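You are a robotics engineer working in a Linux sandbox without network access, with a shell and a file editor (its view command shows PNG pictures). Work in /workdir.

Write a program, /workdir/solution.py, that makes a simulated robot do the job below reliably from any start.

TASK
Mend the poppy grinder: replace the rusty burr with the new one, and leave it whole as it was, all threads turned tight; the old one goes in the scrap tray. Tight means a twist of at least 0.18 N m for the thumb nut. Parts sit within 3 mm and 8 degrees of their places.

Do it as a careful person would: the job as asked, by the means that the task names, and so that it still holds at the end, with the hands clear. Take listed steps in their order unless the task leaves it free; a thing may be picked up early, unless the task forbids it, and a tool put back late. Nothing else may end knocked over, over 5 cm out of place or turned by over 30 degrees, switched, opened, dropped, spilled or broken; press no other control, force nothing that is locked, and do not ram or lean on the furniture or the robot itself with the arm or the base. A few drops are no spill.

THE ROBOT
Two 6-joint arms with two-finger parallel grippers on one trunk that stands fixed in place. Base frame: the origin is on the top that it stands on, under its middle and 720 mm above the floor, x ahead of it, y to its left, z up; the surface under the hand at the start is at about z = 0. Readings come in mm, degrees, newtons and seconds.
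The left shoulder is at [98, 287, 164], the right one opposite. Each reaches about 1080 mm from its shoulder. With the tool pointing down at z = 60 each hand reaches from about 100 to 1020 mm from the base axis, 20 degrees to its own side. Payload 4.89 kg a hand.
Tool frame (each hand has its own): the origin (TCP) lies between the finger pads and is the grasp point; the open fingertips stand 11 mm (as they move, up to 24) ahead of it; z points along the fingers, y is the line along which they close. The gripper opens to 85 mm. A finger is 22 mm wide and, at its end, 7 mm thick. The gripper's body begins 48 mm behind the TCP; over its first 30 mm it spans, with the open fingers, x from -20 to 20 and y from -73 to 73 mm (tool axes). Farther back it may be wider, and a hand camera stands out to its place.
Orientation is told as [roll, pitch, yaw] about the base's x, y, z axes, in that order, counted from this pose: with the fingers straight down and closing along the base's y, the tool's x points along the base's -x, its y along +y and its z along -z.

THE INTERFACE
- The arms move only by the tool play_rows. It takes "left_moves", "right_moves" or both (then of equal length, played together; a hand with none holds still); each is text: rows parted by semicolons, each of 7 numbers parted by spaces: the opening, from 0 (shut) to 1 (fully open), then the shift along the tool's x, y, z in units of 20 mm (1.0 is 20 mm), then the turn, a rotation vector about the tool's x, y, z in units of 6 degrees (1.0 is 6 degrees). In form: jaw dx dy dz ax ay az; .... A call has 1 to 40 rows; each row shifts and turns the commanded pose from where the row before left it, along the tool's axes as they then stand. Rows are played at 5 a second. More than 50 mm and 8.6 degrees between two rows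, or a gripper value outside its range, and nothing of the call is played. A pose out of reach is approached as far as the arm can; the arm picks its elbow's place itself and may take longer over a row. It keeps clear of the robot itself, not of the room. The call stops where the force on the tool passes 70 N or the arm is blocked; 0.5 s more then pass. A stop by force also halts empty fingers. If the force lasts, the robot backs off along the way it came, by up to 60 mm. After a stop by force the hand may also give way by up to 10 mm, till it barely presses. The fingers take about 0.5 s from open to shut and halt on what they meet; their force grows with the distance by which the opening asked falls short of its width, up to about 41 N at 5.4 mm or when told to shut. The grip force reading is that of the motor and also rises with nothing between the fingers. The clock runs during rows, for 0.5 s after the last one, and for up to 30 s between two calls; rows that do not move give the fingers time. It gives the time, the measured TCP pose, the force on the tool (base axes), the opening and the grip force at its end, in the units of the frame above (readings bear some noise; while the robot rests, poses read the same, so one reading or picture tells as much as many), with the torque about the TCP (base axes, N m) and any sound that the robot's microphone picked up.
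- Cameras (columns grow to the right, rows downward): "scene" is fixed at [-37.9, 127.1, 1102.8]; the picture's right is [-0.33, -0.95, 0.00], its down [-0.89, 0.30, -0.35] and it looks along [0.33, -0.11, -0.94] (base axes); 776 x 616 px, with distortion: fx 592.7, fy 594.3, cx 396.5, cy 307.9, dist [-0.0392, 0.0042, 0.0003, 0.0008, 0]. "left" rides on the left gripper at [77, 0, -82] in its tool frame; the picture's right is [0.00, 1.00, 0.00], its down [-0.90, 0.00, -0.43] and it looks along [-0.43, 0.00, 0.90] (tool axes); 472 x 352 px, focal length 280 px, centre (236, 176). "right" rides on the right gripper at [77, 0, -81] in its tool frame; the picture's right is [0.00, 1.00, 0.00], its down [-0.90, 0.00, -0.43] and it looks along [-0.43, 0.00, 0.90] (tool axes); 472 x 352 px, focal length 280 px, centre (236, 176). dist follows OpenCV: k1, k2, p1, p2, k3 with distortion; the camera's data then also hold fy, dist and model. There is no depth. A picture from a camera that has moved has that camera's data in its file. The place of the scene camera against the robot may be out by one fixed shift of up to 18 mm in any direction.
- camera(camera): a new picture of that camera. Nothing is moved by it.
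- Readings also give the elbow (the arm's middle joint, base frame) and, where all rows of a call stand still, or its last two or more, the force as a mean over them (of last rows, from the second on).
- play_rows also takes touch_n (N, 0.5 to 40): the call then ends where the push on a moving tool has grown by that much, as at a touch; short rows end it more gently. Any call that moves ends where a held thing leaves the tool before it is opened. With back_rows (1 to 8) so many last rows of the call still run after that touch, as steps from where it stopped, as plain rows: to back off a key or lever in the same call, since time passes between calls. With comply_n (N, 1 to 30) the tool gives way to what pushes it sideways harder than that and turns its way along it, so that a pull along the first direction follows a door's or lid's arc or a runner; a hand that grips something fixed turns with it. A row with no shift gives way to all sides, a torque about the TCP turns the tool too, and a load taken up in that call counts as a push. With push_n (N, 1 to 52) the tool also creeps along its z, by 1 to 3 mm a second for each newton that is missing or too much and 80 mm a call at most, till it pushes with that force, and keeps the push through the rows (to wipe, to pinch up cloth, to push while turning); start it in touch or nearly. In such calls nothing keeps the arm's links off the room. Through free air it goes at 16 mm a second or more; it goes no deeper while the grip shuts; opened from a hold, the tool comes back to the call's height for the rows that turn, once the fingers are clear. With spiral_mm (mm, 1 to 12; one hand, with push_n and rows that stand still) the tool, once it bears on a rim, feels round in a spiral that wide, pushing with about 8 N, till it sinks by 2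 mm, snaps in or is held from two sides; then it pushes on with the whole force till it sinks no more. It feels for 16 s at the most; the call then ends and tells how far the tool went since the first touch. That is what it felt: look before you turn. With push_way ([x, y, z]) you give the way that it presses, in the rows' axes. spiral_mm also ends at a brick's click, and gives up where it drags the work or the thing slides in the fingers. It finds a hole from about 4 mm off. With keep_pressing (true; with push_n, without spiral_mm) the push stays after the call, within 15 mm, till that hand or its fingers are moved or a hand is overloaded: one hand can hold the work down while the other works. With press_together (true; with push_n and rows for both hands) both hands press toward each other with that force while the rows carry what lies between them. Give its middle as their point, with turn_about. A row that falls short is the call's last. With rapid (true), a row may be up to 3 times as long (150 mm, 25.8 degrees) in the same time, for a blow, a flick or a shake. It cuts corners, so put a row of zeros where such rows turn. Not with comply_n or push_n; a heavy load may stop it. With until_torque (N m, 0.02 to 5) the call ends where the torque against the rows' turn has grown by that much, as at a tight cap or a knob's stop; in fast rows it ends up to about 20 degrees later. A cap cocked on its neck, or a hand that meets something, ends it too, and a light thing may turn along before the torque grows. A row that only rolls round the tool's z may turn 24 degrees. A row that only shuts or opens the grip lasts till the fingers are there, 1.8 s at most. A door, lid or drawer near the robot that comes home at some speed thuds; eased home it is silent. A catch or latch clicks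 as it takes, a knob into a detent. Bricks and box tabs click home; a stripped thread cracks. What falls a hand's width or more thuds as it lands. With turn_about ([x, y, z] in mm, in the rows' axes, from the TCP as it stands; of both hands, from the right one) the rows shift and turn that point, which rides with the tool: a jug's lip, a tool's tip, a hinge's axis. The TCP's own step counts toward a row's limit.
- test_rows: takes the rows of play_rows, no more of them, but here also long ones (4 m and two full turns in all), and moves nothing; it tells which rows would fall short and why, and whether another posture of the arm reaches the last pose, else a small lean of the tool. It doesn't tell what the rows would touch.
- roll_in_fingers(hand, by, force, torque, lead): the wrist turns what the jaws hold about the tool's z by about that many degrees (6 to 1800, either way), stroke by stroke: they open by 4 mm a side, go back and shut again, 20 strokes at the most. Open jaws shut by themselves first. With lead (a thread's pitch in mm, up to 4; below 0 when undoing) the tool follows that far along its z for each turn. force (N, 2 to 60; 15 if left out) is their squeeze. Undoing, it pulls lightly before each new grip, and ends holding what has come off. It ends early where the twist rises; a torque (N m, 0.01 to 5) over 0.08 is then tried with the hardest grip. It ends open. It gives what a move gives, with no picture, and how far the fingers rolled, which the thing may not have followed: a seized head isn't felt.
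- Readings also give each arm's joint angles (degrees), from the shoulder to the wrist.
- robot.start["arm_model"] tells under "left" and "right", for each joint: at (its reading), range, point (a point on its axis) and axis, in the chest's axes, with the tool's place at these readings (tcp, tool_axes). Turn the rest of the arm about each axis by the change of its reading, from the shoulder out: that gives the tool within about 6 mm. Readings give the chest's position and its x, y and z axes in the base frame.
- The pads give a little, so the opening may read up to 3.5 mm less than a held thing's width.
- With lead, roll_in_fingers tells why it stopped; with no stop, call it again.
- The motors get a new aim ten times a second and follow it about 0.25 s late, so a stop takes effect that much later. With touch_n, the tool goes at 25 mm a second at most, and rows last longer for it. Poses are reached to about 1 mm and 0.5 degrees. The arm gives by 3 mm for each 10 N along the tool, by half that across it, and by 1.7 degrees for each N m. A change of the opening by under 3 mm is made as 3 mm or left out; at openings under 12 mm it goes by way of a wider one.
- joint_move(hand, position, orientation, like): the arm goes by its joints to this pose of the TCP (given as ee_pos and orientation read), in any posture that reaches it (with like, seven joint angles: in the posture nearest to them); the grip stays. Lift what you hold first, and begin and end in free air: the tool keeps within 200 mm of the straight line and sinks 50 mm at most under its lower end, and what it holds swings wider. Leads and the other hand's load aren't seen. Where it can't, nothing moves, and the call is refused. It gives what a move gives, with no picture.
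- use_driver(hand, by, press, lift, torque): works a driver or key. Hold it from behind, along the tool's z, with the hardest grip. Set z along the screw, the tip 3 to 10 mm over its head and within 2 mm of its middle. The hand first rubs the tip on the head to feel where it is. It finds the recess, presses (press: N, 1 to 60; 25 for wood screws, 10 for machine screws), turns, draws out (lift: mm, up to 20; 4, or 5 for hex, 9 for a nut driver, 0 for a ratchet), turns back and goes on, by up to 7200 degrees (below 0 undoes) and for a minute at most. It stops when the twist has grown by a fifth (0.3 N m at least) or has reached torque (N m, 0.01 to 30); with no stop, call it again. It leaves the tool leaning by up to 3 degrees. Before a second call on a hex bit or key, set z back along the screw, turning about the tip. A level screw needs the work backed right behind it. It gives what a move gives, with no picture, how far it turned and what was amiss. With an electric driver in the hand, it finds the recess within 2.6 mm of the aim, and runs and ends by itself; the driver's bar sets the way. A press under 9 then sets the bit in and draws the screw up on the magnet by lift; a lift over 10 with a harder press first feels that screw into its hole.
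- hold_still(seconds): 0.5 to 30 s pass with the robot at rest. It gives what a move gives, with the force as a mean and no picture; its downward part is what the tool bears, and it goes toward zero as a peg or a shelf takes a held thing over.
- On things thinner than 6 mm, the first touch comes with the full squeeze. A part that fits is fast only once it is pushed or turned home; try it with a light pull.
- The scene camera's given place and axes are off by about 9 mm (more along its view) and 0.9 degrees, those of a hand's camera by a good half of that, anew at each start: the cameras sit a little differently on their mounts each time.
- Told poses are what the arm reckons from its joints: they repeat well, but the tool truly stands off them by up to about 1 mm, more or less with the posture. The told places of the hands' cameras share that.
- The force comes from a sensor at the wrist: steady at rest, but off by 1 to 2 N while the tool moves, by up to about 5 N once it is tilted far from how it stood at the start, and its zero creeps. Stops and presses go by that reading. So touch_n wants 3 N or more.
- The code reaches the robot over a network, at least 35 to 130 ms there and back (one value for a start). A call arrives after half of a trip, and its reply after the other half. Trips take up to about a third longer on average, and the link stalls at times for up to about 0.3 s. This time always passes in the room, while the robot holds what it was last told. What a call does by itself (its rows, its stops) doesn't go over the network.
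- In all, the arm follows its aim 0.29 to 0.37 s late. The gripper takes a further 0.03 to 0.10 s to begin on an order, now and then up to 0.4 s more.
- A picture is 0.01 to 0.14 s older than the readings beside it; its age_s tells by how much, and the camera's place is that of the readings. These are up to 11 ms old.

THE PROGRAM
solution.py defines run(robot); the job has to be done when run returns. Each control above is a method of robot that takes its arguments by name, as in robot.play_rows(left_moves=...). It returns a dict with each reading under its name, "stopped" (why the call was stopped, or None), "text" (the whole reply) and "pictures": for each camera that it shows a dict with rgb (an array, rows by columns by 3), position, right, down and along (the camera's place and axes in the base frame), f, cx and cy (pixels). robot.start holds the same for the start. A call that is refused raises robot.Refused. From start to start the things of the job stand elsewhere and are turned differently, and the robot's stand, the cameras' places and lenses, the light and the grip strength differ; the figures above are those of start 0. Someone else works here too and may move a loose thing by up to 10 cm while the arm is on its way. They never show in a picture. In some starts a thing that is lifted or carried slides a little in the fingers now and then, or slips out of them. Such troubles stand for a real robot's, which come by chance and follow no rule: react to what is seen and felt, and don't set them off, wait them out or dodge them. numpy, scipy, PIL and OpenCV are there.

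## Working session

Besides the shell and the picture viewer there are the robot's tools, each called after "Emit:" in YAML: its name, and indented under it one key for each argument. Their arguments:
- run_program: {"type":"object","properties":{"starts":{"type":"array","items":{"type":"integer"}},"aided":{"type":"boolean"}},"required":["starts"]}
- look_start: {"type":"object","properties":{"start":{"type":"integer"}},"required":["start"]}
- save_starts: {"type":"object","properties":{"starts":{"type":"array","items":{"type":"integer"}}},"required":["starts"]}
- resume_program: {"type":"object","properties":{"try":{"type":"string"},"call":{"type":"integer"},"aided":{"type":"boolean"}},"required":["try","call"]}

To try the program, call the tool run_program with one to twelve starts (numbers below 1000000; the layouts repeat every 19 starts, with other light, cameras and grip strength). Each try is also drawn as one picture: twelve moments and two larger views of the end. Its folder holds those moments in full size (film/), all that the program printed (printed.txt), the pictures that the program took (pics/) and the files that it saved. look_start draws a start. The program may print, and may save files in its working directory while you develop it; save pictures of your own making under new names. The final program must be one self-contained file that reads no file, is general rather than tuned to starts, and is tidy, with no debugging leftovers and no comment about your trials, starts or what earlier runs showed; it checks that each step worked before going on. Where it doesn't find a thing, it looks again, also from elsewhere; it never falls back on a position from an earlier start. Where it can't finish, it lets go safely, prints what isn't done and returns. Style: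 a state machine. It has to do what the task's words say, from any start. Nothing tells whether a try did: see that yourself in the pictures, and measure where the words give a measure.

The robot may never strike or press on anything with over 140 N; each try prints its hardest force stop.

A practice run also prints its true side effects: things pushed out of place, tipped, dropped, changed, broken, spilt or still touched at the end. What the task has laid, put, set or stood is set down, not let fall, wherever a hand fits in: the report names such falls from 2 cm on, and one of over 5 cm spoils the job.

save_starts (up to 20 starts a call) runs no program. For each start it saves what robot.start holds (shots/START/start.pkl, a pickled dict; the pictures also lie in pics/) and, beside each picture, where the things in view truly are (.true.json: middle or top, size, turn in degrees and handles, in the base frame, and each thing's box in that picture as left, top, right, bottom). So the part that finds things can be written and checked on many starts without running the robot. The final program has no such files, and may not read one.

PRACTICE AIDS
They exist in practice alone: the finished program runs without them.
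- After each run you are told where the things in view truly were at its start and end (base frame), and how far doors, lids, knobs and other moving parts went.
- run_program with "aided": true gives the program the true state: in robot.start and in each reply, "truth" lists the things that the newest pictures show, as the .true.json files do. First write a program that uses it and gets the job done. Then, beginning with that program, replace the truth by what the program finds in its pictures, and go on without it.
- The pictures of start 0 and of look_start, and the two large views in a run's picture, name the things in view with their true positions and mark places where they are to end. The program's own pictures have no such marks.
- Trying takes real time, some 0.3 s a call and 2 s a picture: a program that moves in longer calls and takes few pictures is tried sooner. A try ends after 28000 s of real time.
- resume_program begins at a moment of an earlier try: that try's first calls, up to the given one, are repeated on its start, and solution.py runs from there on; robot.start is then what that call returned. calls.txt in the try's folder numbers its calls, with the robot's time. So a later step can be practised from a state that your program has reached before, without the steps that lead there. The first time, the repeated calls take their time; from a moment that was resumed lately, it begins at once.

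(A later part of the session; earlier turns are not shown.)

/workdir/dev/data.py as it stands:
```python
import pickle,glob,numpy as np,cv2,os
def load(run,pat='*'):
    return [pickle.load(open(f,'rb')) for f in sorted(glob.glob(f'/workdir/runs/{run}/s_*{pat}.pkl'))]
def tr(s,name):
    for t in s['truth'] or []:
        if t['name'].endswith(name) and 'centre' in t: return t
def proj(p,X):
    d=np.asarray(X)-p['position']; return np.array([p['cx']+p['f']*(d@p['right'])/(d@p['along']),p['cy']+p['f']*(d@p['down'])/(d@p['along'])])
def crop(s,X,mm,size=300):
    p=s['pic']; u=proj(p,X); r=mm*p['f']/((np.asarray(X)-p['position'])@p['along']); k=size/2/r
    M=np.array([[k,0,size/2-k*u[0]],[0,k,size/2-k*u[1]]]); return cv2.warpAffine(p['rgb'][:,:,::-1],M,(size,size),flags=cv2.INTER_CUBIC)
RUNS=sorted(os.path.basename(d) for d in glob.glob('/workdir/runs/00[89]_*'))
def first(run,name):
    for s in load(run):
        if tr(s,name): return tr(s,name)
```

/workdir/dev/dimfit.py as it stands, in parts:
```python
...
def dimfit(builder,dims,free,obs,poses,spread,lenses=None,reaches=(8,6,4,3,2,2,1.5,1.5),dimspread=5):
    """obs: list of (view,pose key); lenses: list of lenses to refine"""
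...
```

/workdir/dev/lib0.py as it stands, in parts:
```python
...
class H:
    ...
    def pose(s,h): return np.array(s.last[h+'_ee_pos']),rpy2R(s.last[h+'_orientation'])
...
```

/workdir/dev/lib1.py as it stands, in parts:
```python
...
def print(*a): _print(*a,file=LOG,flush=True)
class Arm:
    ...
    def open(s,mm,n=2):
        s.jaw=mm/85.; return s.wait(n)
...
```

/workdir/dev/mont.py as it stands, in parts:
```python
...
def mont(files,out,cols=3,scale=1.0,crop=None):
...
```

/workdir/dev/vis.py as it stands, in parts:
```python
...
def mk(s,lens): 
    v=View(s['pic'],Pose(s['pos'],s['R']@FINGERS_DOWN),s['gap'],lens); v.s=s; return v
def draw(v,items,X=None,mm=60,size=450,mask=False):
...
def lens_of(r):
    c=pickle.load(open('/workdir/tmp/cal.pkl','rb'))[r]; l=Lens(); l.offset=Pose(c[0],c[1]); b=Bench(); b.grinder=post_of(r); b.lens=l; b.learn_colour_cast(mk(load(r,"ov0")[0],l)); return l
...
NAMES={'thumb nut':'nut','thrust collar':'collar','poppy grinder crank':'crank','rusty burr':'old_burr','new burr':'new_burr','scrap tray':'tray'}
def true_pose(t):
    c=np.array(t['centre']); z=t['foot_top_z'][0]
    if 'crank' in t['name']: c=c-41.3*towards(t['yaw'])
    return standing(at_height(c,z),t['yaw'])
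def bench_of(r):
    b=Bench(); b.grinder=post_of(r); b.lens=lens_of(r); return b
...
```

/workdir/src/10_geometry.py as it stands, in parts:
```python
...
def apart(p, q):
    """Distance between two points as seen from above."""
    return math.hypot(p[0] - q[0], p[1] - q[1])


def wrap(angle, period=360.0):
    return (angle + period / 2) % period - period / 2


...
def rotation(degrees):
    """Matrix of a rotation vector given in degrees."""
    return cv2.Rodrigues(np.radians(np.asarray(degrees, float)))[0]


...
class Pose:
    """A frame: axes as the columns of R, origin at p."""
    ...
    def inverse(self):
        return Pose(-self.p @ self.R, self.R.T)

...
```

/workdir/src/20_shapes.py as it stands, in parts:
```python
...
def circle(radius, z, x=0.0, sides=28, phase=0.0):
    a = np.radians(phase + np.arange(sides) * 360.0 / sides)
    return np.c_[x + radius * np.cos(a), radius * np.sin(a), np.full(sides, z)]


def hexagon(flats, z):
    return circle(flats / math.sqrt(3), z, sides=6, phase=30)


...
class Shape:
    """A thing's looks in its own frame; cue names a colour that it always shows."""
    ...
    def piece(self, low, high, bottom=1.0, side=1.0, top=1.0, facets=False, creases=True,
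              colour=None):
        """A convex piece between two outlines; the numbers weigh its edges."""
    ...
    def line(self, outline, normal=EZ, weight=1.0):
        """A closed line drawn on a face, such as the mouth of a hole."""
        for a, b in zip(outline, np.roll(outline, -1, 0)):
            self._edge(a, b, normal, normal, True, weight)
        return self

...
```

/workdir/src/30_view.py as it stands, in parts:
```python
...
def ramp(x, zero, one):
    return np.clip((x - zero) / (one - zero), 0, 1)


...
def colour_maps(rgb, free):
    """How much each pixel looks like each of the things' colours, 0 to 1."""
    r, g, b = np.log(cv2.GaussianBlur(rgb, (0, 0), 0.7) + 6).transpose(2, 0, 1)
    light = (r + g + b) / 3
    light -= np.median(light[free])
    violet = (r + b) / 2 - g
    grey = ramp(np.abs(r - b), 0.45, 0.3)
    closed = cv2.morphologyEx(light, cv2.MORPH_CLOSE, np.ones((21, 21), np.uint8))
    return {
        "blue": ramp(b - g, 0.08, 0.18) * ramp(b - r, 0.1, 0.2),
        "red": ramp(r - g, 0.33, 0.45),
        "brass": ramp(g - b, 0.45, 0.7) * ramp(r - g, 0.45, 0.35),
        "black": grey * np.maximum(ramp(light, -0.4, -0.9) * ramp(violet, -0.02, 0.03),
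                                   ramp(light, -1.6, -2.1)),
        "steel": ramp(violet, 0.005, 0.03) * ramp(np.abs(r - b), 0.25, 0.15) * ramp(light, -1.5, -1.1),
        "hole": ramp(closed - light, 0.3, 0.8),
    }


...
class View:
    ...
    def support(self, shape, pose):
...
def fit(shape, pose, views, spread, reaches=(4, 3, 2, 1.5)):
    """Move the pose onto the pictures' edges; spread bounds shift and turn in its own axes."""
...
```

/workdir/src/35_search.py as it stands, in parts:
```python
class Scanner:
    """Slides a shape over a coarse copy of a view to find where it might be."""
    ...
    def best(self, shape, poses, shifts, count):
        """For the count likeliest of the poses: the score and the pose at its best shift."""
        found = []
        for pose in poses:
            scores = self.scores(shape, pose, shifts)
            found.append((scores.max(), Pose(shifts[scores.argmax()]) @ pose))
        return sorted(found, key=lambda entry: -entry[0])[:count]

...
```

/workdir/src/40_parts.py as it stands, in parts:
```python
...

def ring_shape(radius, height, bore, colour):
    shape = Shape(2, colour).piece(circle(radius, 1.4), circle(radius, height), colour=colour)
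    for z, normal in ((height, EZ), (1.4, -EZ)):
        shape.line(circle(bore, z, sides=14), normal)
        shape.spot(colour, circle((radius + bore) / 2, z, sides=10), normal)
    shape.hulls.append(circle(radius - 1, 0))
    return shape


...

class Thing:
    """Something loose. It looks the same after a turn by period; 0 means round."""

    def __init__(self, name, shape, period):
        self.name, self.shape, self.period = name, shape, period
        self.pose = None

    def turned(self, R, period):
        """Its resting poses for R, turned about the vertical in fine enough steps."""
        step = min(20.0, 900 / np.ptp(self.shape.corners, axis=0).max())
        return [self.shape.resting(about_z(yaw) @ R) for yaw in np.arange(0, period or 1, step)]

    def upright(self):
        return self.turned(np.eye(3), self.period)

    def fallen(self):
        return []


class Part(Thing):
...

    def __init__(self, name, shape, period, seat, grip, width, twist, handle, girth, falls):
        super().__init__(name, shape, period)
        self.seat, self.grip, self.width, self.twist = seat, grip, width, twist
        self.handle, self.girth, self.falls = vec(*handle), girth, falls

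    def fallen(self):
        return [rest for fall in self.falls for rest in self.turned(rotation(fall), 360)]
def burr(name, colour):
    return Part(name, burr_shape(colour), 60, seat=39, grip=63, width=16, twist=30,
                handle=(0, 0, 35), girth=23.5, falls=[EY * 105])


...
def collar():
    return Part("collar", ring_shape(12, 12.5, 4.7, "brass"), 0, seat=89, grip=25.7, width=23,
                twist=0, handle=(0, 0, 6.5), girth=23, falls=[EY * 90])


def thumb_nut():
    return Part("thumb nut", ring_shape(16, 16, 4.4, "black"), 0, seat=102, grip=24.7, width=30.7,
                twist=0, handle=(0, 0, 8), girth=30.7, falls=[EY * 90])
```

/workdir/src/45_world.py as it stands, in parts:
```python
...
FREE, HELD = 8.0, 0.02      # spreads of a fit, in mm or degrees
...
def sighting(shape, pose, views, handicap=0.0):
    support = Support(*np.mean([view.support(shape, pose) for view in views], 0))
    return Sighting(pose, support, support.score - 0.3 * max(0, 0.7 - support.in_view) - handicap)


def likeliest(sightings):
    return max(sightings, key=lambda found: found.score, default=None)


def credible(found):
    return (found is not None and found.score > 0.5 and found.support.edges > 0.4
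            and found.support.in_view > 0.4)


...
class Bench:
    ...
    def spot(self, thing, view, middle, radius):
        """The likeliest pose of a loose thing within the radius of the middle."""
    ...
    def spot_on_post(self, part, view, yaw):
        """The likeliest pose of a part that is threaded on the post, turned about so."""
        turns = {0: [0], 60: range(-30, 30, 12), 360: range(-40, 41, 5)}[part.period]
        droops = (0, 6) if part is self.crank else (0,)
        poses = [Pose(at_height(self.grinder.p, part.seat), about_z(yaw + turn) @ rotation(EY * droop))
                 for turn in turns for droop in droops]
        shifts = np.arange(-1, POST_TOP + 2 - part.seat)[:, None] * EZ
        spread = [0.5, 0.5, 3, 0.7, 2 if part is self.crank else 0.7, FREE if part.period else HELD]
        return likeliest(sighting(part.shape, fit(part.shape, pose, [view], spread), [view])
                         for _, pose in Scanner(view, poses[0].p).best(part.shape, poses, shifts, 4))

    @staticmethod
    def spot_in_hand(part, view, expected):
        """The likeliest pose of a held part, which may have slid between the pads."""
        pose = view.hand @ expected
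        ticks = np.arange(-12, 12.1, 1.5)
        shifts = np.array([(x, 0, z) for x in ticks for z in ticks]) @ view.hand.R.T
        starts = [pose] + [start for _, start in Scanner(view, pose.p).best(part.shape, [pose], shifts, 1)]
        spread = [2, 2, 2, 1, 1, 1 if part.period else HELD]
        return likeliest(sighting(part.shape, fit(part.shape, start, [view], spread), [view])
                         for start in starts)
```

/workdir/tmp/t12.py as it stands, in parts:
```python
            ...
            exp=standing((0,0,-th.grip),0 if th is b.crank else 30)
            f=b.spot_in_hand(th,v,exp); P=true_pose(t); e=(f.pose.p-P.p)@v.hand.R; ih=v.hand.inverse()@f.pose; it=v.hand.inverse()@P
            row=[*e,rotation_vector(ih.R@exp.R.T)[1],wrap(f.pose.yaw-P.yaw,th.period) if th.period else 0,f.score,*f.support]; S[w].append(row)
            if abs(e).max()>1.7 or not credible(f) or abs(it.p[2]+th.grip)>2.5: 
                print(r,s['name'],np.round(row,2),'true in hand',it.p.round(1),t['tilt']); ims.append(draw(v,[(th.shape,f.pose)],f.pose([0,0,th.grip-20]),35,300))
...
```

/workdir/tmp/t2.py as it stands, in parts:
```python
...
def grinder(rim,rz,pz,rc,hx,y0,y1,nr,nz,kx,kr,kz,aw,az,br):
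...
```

View /workdir/tmp/m.png

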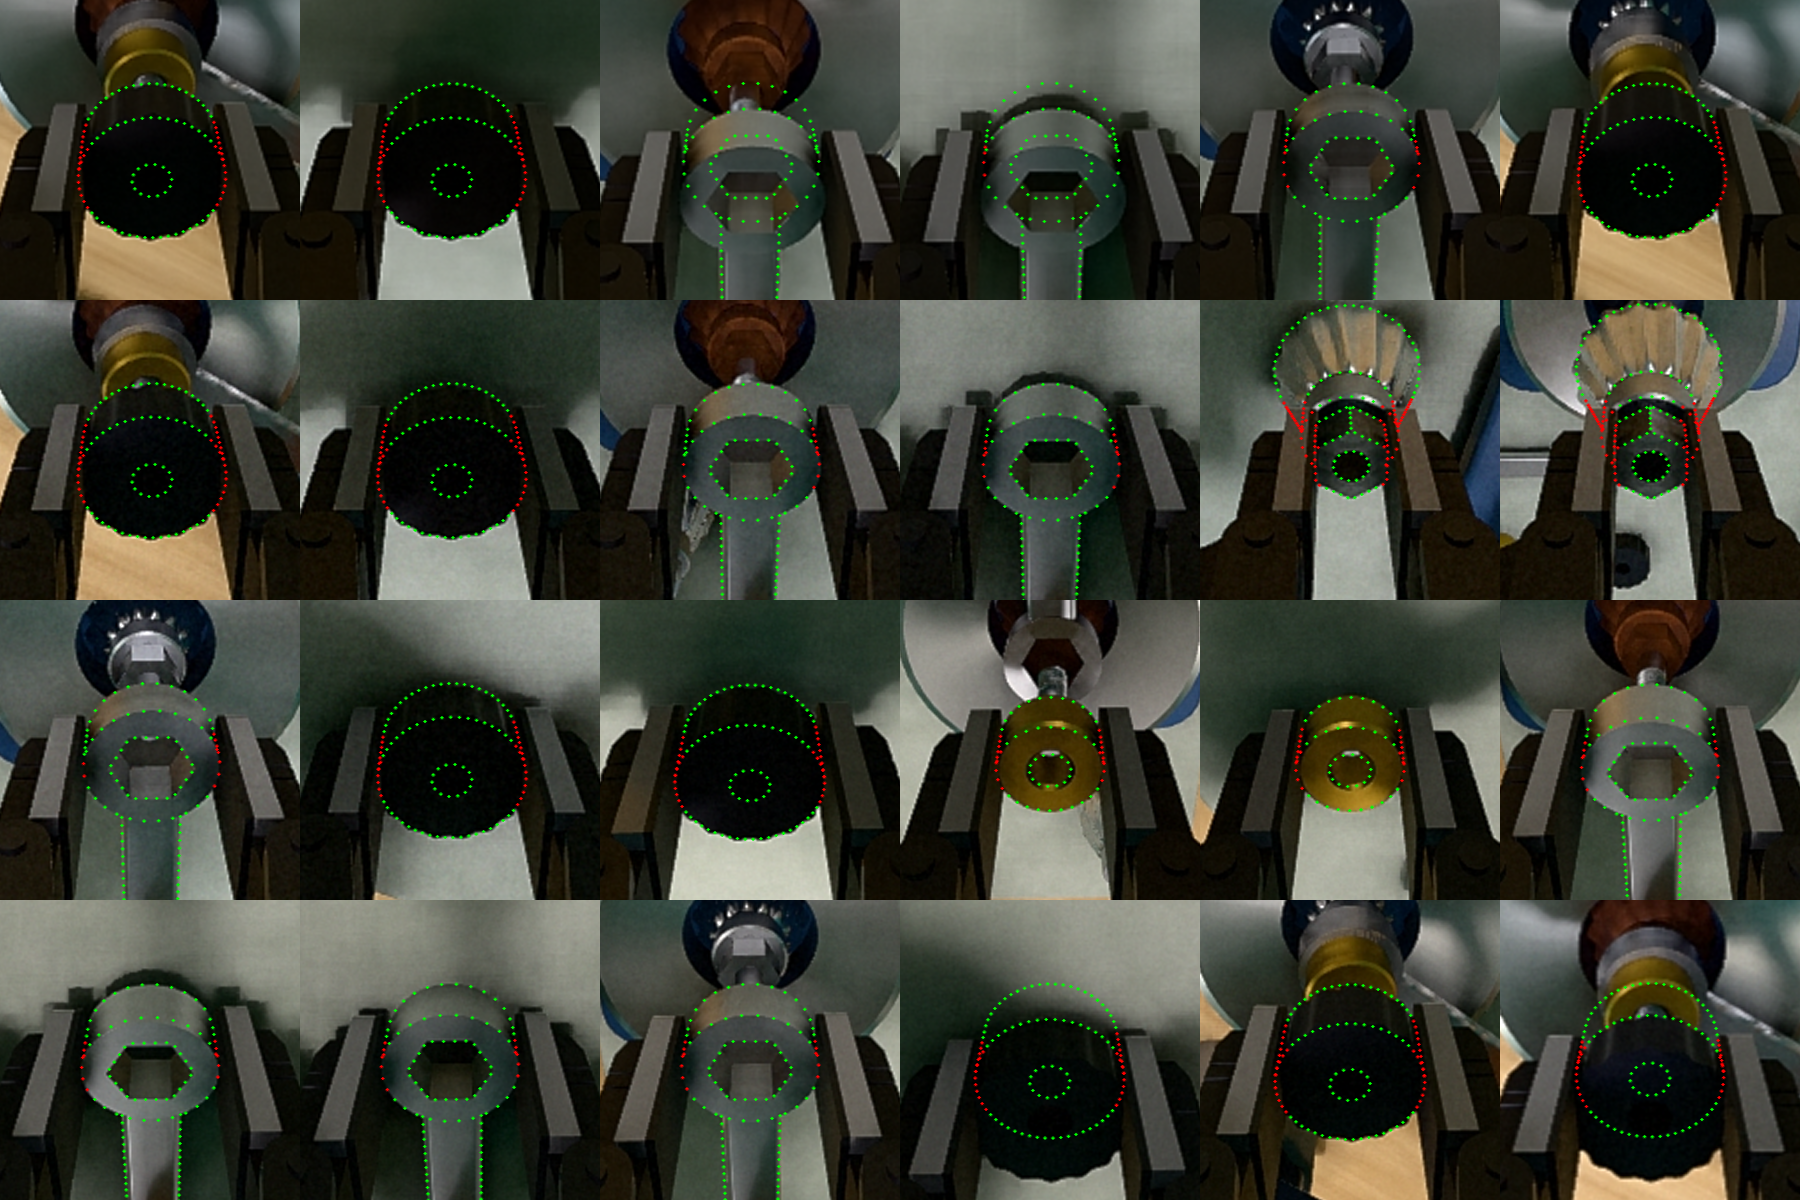

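```bash
cd /workdir && cat > tmp/t14.py <<'EOF'
exec(open('/workdir/dev/dimfit.py').read())
def ring(r,h,br,zb): return Shape(2).piece(circle(r,zb),circle(r,h),1,1,1).line(circle(br,h,sides=14))
for name,d,pats in (('thumb nut',dict(r=16,h=16,br=4.3,zb=3),('hold_nut','see_nut','put_nut')),('thrust collar',dict(r=12,h=12.5,br=4.7,zb=1.4),('hold_collar','see_collar','put_collar'))):
    obs=[];poses={}
    for r in RUNS:
        l=lens_of(r)
        for s in load(r):
            t=tr(s,name)
            if s['name'][3:] in pats and t and t['tilt']<1: k=(r,s['name']); poses[k]=true_pose(t); obs.append((mk(s,l),k))
    print(name,len(obs),{k:round(float(v),2) for k,v in dimfit(ring,d,list(d),obs,poses,[.3,.3,.15,.01,.01,.01],reaches=(3,3,2,2,1.5,1.5,1.5,1.5),dimspread=2).items()})
EOF
python3 tmp/t14.py
```

```text
thumb nut 76 {'r': 15.97, 'h': 16.32, 'br': 4.46, 'zb': 3.89}
thrust collar 53 {'r': 12.0, 'h': 12.58, 'br': 4.7, 'zb': 1.37}
```

```bash
cd /workdir && python3 - <<'EOF'
s=open('src/40_parts.py').read()
s=s.replace('''def ring_shape(radius, height, bore, colour):
    shape = Shape(2, colour).piece(circle(radius, 1.4), circle(radius, height), colour=colour)
    for z, normal in ((height, EZ), (1.4, -EZ)):''','''def ring_shape(radius, low, high, bore, colour):
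    shape = Shape(2, colour).piece(circle(radius, low), circle(radius, high), colour=colour)
    for z, normal in ((high, EZ), (low, -EZ)):''')
s=s.replace('ring_shape(12, 12.5, 4.7,','ring_shape(12, 1.4, 12.6, 4.7,').replace('ring_shape(16, 16, 4.4,','ring_shape(16, 3.9, 16.2, 4.4,')
open('src/40_parts.py','w').write(s)
s=open('src/30_view.py').read()
s=s.replace('''        "red": ramp(r - g, 0.33, 0.45),
''','''        "red": red,
''').replace('''    closed = cv2''','''    red = ramp(r - g, 0.33, 0.45)
    closed = cv2''').replace('''        "black": grey * np.maximum(ramp(light, -0.4, -0.9) * ramp(violet, -0.02, 0.03),
                                   ramp(light, -1.6, -2.1)),''','''        "black": np.maximum(ramp(light, -0.4, -0.9) * ramp(violet, -0.02, 0.03) * grey,
                            ramp(light, -1.4, -1.9) * (1 - red)),''')
open('src/30_view.py','w').write(s)
s=open('src/45_world.py').read()
a=s.index('    @staticmethod\n    def spot_in_hand')
s=s[:a]+'''    @staticmethod
    def spot_in_hand(part, view, expected):
        """The likeliest pose of a held part, which may have slid or swung between the pads."""
        pinch = Pose((0, 0, -15))
        swings = [view.hand @ pinch @ Pose(R=rotation(EY * swing)) @ pinch.inverse() @ expected
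                  for swing in range(-12, 13, 4)]
        slides = np.arange(-14, 10.1)[:, None] * EZ
        found = Scanner(view, swings[0].p).best(part.shape, swings, slides, 3)
        spread = [0.3, 0.3, 3, 0.8, 0.8, 1 if part.period else HELD]
        return likeliest(
            sighting(part.shape, fit(part.shape, start, [view], spread), [view], handicap)
            for start, handicap in [(view.hand @ expected, 0.0)] + [(pose, 0.05) for _, pose in found])


'''
open('src/45_world.py','w').write(s)
s=open('tmp/t12.py').read()
s=s.replace("P=true_pose(t); e=","P=true_pose(t); P.p[2]+=(9.2 if th is b.crank and t['tilt']>3 else 12*np.sin(np.radians(t['tilt'])) if th is b.collar else 0); e=").replace("or not credible(f) or abs(it.p[2]+th.grip)>2.5","or f.support.edges<.42")
open('tmp/t12.py','w').write(s)
EOF
python3 tmp/t12.py | cut -c1-150 | tail -40
cat > tmp/t15.py <<'EOF'
exec(open('/workdir/dev/vis.py').read())
import time,collections
S=collections.defaultdict(list); ims=[]
for r in RUNS:
    b=bench_of(r)
    for s in load(r):
        n=s['name'][3:]
        if not (n.startswith('stack') or n=='end'): continue
        v=mk(s,b.lens)
        for w,a in NAMES.items():
            if a=='tray': continue
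            th=getattr(b,a); t=tr(s,w); on=t is not None and apart(t['centre'],b.grinder.p)<50 and t['centre'][2]>55
            top={'stack_collar':'collar','stack_crank':'crank','stack_old':'old_burr','stack_new':'new_burr','end':'nut'}[n]
            if on and a!=top and not (n=='end' and a=='crank'): continue
            f=b.spot_on_post(th,v,b.grinder.yaw)
            dy=wrap(f.pose.yaw-t['yaw'],th.period) if on and th.period else 0
            S[a+(' ON ' if on else ' off ')+n].append([f.pose.p[2]-th.seat,dy,f.pose.tilt,f.score,*f.support])
for k,x in sorted(S.items()):
    x=np.array(x); print('%-28s'%k,len(x),' | '.join('%s %.2f..%.2f'%(nm,x[:,i].min(),x[:,i].max()) for i,nm in enumerate('dz dyaw tilt score e c view'.split()) if 'ON' in k or i>2))
EOF
python3 tmp/t15.py
```

```text
009_start13 15_hold_crank [-3.14  0.34  1.12  5.77 -0.77  0.46  0.73  0.24  0.61] true in hand [  2.8  -0.3 -23.9] 6
009_start13 16_hold_crank [-3.6   0.98  2.37  7.25 -0.18  0.48  0.84  0.13  0.61] true in hand [  2.4  -1.1 -25. ] 6
009_start15 15_hold_crank [-2.32 -0.06  1.39  5.39 -0.12  0.52  0.77  0.34  0.61] true in hand [  1.8   0.2 -24.1] 6
009_start15 16_hold_crank [-2.44 -0.09  1.23  5.3   0.44  0.51  0.79  0.28  0.61] true in hand [  1.9   0.4 -24.2] 6
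009_start2 15_hold_crank [-2.61 -0.61 -0.73 11.01  0.14  0.44  0.44  0.58  0.75] true in hand [  0.6   0.6 -22.5] 5
009_start2 16_hold_crank [-2.72 -0.37 -0.03 10.64  0.43  0.45  0.48  0.53  0.74] true in hand [  0.5   0.3 -22.7] 5
009_start3 15_hold_crank [-3.32  0.09 -0.16 10.99 -0.32  0.35  0.43  0.37  0.74] true in hand [  1.4   0.1 -22.6] 5
009_start4 15_hold_crank [-2.4   0.02 -0.25 10.96 -0.    0.47  0.49  0.57  0.74] true in hand [  0.4   0.  -25.3] 6
009_start4 16_hold_crank [-3.25 -0.31  0.7  10.85  0.5   0.42  0.53  0.38  0.74] true in hand [  1.3   0.4 -25.8] 6
009_start6 15_hold_crank [-3.53 -0.93  2.7   7.49  0.33  0.38  0.7   0.08  0.64] true in hand [  2.4   0.8 -24.6] 6
009_start6 16_hold_crank [-2.31 -0.1   2.26  5.54  0.3   0.41  0.77  0.05  0.64] true in hand [  1.8  -0.  -24.9] 6
009_start7 12_hold_collar [ 1.71  0.51 -0.81 -7.54  0.    0.72  0.62  1.    0.77] true in hand [ -0.4  -0.3 -25. ] 5
009_start7 15_hold_crank [-4.13 -0.51  1.51 11.42 -0.31  0.37  0.45  0.38  0.74] true in hand [  2.3   0.5 -25.1] 6
009_start7 16_hold_crank [-3.8  -0.27 -3.39  8.51 -0.64  0.34  0.31  0.5   0.79] true in hand [  2.8   0.2 -25.7] 6
009_start7 35_hold_crank [-0.17  0.14 -3.66  8.05  0.28  0.38  0.38  0.52  0.79] true in hand [ -0.8  -0.1 -25.9] 0
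009_start8 07_hold_nut [ 0.76  0.36 -1.75  0.3   0.    0.74  0.6   0.97  0.67] true in hand [ -0.7  -0.3 -24.1] 0
009_start8 15_hold_crank [-2.95 -0.18  1.54  6.96 -0.68  0.43  0.69  0.17  0.69] true in hand [  1.7   0.1 -26. ] 6
009_start8 35_hold_crank [ 1.09 -0.22 -1.79 -0.25 -0.67  0.38  0.62  0.06  0.63] true in hand [ -1.3   0.2 -24.7] 0
009_start9 15_hold_crank [-3.14  0.42  2.19  5.79 -0.14  0.38  0.71  0.06  0.61] true in hand [  2.8  -0.7 -25.2] 6
009_start9 16_hold_crank [-2.98  0.13  2.33  5.52  0.    0.47  0.81  0.14  0.63] true in hand [  2.7  -0.4 -25.5] 6
thumb nut 58 
 mean [ 0.   -0.02  0.1   0.13  0.    0.74  0.59  0.99  0.69] 
 sd   [0.52 0.44 0.55 0.24 0.   0.02 0.03 0.01 0.02] 
 min  [-1.02 -0.91 -1.75 -0.38  0.    0.69  0.51  0.97  0.66]
thrust collar 58 
 mean [ 0.36  0.04 -0.32 -0.26  0.    0.79  0.67  0.99  0.71] 
 sd   [0.57 0.34 0.58 1.   0.   0.03 0.06 0.01 0.03] 
 min  [-0.44 -0.85 -1.65 -7.54  0.    0.71  0.52  0.97  0.66]
poppy grinder crank 58 
 mean [-1.56  0.06  0.38  3.85 -0.25  0.44  0.66  0.19  0.67] 
 sd   [1.52 0.49 1.36 4.23 0.47 0.05 0.12 0.18 0.06] 
 min  [-4.41 -0.95 -3.66 -0.65 -1.47  0.34  0.31  0.    0.6 ]
rusty burr 32 
 mean [-0.14  0.1  -0.09  0.24  0.02  0.7   0.56  0.95  0.67] 
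 sd   [0.44 0.43 0.57 0.29 0.14 0.03 0.02 0.06 0.02] 
 min  [-0.68 -0.51 -1.06 -0.13 -0.27  0.59  0.52  0.78  0.65]
new burr 28 
 mean [-0.05  0.23  0.41 -0.07  0.08  0.64  0.63  0.69  0.66] 
 sd   [0.46 0.51 0.39 0.22 0.35 0.03 0.03 0.02 0.01] 
 min  [-0.81 -0.43 -0.5  -0.54 -0.91  0.59  0.56  0.67  0.65]
collar ON stack_collar       29 dz -0.88..0.99 | dyaw 0.00..0.00 | tilt 0.00..0.35 | score 0.62..0.76 | e 0.62..0.73 | c 0.54..0.83 | view 1.00..1.00
collar off end               4 score 0.18..0.20 | e 0.27..0.33 | c 0.00..0.05 | view 1.00..1.00
collar off stack_crank       29 score 0.13..0.22 | e 0.22..0.36 | c 0.00..0.00 | view 1.00..1.00
collar off stack_new         14 score 0.14..0.22 | e 0.23..0.37 | c 0.00..0.00 | view 1.00..1.00
collar off stack_old         16 score 0.10..0.20 | e 0.16..0.33 | c 0.00..0.00 | view 1.00..1.00
crank ON end                 13 dz -1.33..1.43 | dyaw -0.86..0.75 | tilt 0.08..1.05 | score 0.60..0.64 | e 0.46..0.51 | c 0.77..0.83 | view 0.95..1.00
crank ON stack_crank         29 dz -0.01..1.52 | dyaw -1.15..0.52 | tilt 4.83..6.71 | score 0.68..0.82 | e 0.57..0.76 | c 0.77..0.93 | view 1.00..1.00
crank off stack_new          14 score 0.38..0.53 | e 0.19..0.33 | c 0.50..0.91 | view 0.67..0.97
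crank off stack_old          16 score 0.32..0.52 | e 0.15..0.27 | c 0.38..1.00 | view 0.63..0.83
new_burr ON stack_new        14 dz 1.66..23.88 | dyaw -23.86..8.14 | tilt 0.13..0.98 | score 0.40..0.59 | e 0.27..0.45 | c 0.32..1.00 | view 1.00..1.00
new_burr off stack_collar    16 score 0.31..0.46 | e 0.25..0.31 | c 0.35..0.71 | view 1.00..1.00
new_burr off stack_crank     16 score 0.23..0.50 | e 0.27..0.39 | c 0.05..0.77 | view 1.00..1.00
new_burr off stack_old       16 score 0.48..0.58 | e 0.25..0.31 | c 0.79..1.00 | view 1.00..1.00
nut ON end                   13 dz -1.76..-0.12 | dyaw 0.00..0.00 | tilt 0.02..0.28 | score 0.78..0.83 | e 0.63..0.72 | c 0.97..1.00 | view 1.00..1.00
nut off stack_collar         29 score 0.09..0.20 | e 0.13..0.27 | c 0.00..0.15 | view 1.00..1.00
nut off stack_crank          29 score 0.18..0.36 | e 0.10..0.28 | c 0.14..0.63 | view 1.00..1.00
nut off stack_new            14 score 0.13..0.19 | e 0.17..0.24 | c 0.03..0.22 | view 1.00..1.00
nut off stack_old            16 score 0.11..0.15 | e 0.17..0.24 | c 0.00..0.05 | view 1.00..1.00
old_burr ON stack_old        16 dz -0.07..23.38 | dyaw -15.28..14.33 | tilt 0.06..0.75 | score 0.41..0.49 | e 0.26..0.48 | c 0.35..0.75 | view 1.00..1.00
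old_burr off end             13 score 0.21..0.46 | e 0.31..0.39 | c 0.01..0.56 | view 1.00..1.00
old_burr off stack_collar    13 score 0.30..0.41 | e 0.25..0.31 | c 0.35..0.58 | view 1.00..1.00
old_burr off stack_crank     13 score 0.23..0.33 | e 0.12..0.28 | c 0.26..0.57 | view 1.00..1.00
old_burr off stack_new       14 score 0.28..0.41 | e 0.29..0.45 | c 0.04..0.54 | view 1.00..1.00
```

```bash
cd /workdir && python3 - <<'EOF'
s=open('src/40_parts.py').read()
s=s.replace('''class Thing:''','''def mounted_burr_shape(colour):
    """What shows of a burr that sits on the post, down in the hopper."""
    shape = Shape(1.5).piece(circle(11.8, 25.5), circle(11.8, 38.3), bottom=0)
    shape.piece(hexagon(16.1, 38.3), hexagon(16.1, 49.1), bottom=0.7, facets=True)
    shape.piece(circle(4.2, 49.1, sides=12), circle(4.2, 73, sides=12), 1, 0, 0)
    return shape.spot(colour or "steel", circle(6.5, 49.1, sides=8))


class Thing:''')
s=s.replace('''        self.handle, self.girth, self.falls = vec(*handle), girth, falls
''','''        self.handle, self.girth, self.falls = vec(*handle), girth, falls
        self.mounted_shape = mounted_shape or shape
''').replace("handle, girth, falls):","handle, girth, falls,\n                 mounted_shape=None):").replace("falls=[EY * 105])","falls=[EY * 105],\n                mounted_shape=mounted_burr_shape(colour))")
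open('src/40_parts.py','w').write(s)
s=open('src/45_world.py').read()
s=s.replace('''        return likeliest(sighting(part.shape, fit(part.shape, pose, [view], spread), [view])
                         for _, pose in Scanner(view, poses[0].p).best(part.shape, poses, shifts, 4))''','''        shape = part.mounted_shape
        poses += [pose for _, pose in Scanner(view, poses[0].p).best(shape, poses, shifts, 3)]
        return likeliest(sighting(shape, fit(shape, pose, [view], spread), [view])
                         for pose in poses[-8:])''')
open('src/45_world.py','w').write(s)
s=open('tmp/t15.py').read()
s=s.replace("            S[a+","            if on and 'burr' in a: ims.append(draw(v,[(th.mounted_shape,f.pose)],b.grinder([0,0,85]),26,260))\n            S[a+")+"mont(ims[:14],'tmp/m.png',7,1)\n"
open('tmp/t15.py','w').write(s)
EOF
python3 tmp/t15.py | grep burr
```

```text
new_burr ON stack_new        14 dz -0.11..47.10 | dyaw -10.66..1.51 | tilt 0.03..0.74 | score 0.48..0.78 | e 0.14..0.74 | c 0.26..1.00 | view 1.00..1.00
new_burr off stack_collar    16 score 0.47..0.50 | e 0.12..0.17 | c 1.00..1.00 | view 1.00..1.00
new_burr off stack_crank     16 score 0.24..0.44 | e 0.20..0.43 | c 0.00..0.74 | view 1.00..1.00
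new_burr off stack_old       16 score 0.48..0.52 | e 0.13..0.20 | c 0.96..1.00 | view 1.00..1.00
old_burr ON stack_old        16 dz -1.52..1.91 | dyaw -23.21..12.93 | tilt 0.06..0.87 | score 0.65..0.75 | e 0.45..0.61 | c 0.86..1.00 | view 1.00..1.00
old_burr off end             13 score 0.18..0.25 | e 0.30..0.41 | c 0.00..0.04 | view 1.00..1.00
old_burr off stack_collar    13 score 0.25..0.32 | e 0.41..0.48 | c 0.00..0.15 | view 1.00..1.00
old_burr off stack_crank     13 score 0.17..0.25 | e 0.19..0.39 | c 0.00..0.33 | view 1.00..1.00
old_burr off stack_new       14 score 0.30..0.45 | e 0.50..0.74 | c 0.00..0.00 | view 1.00..1.00
```

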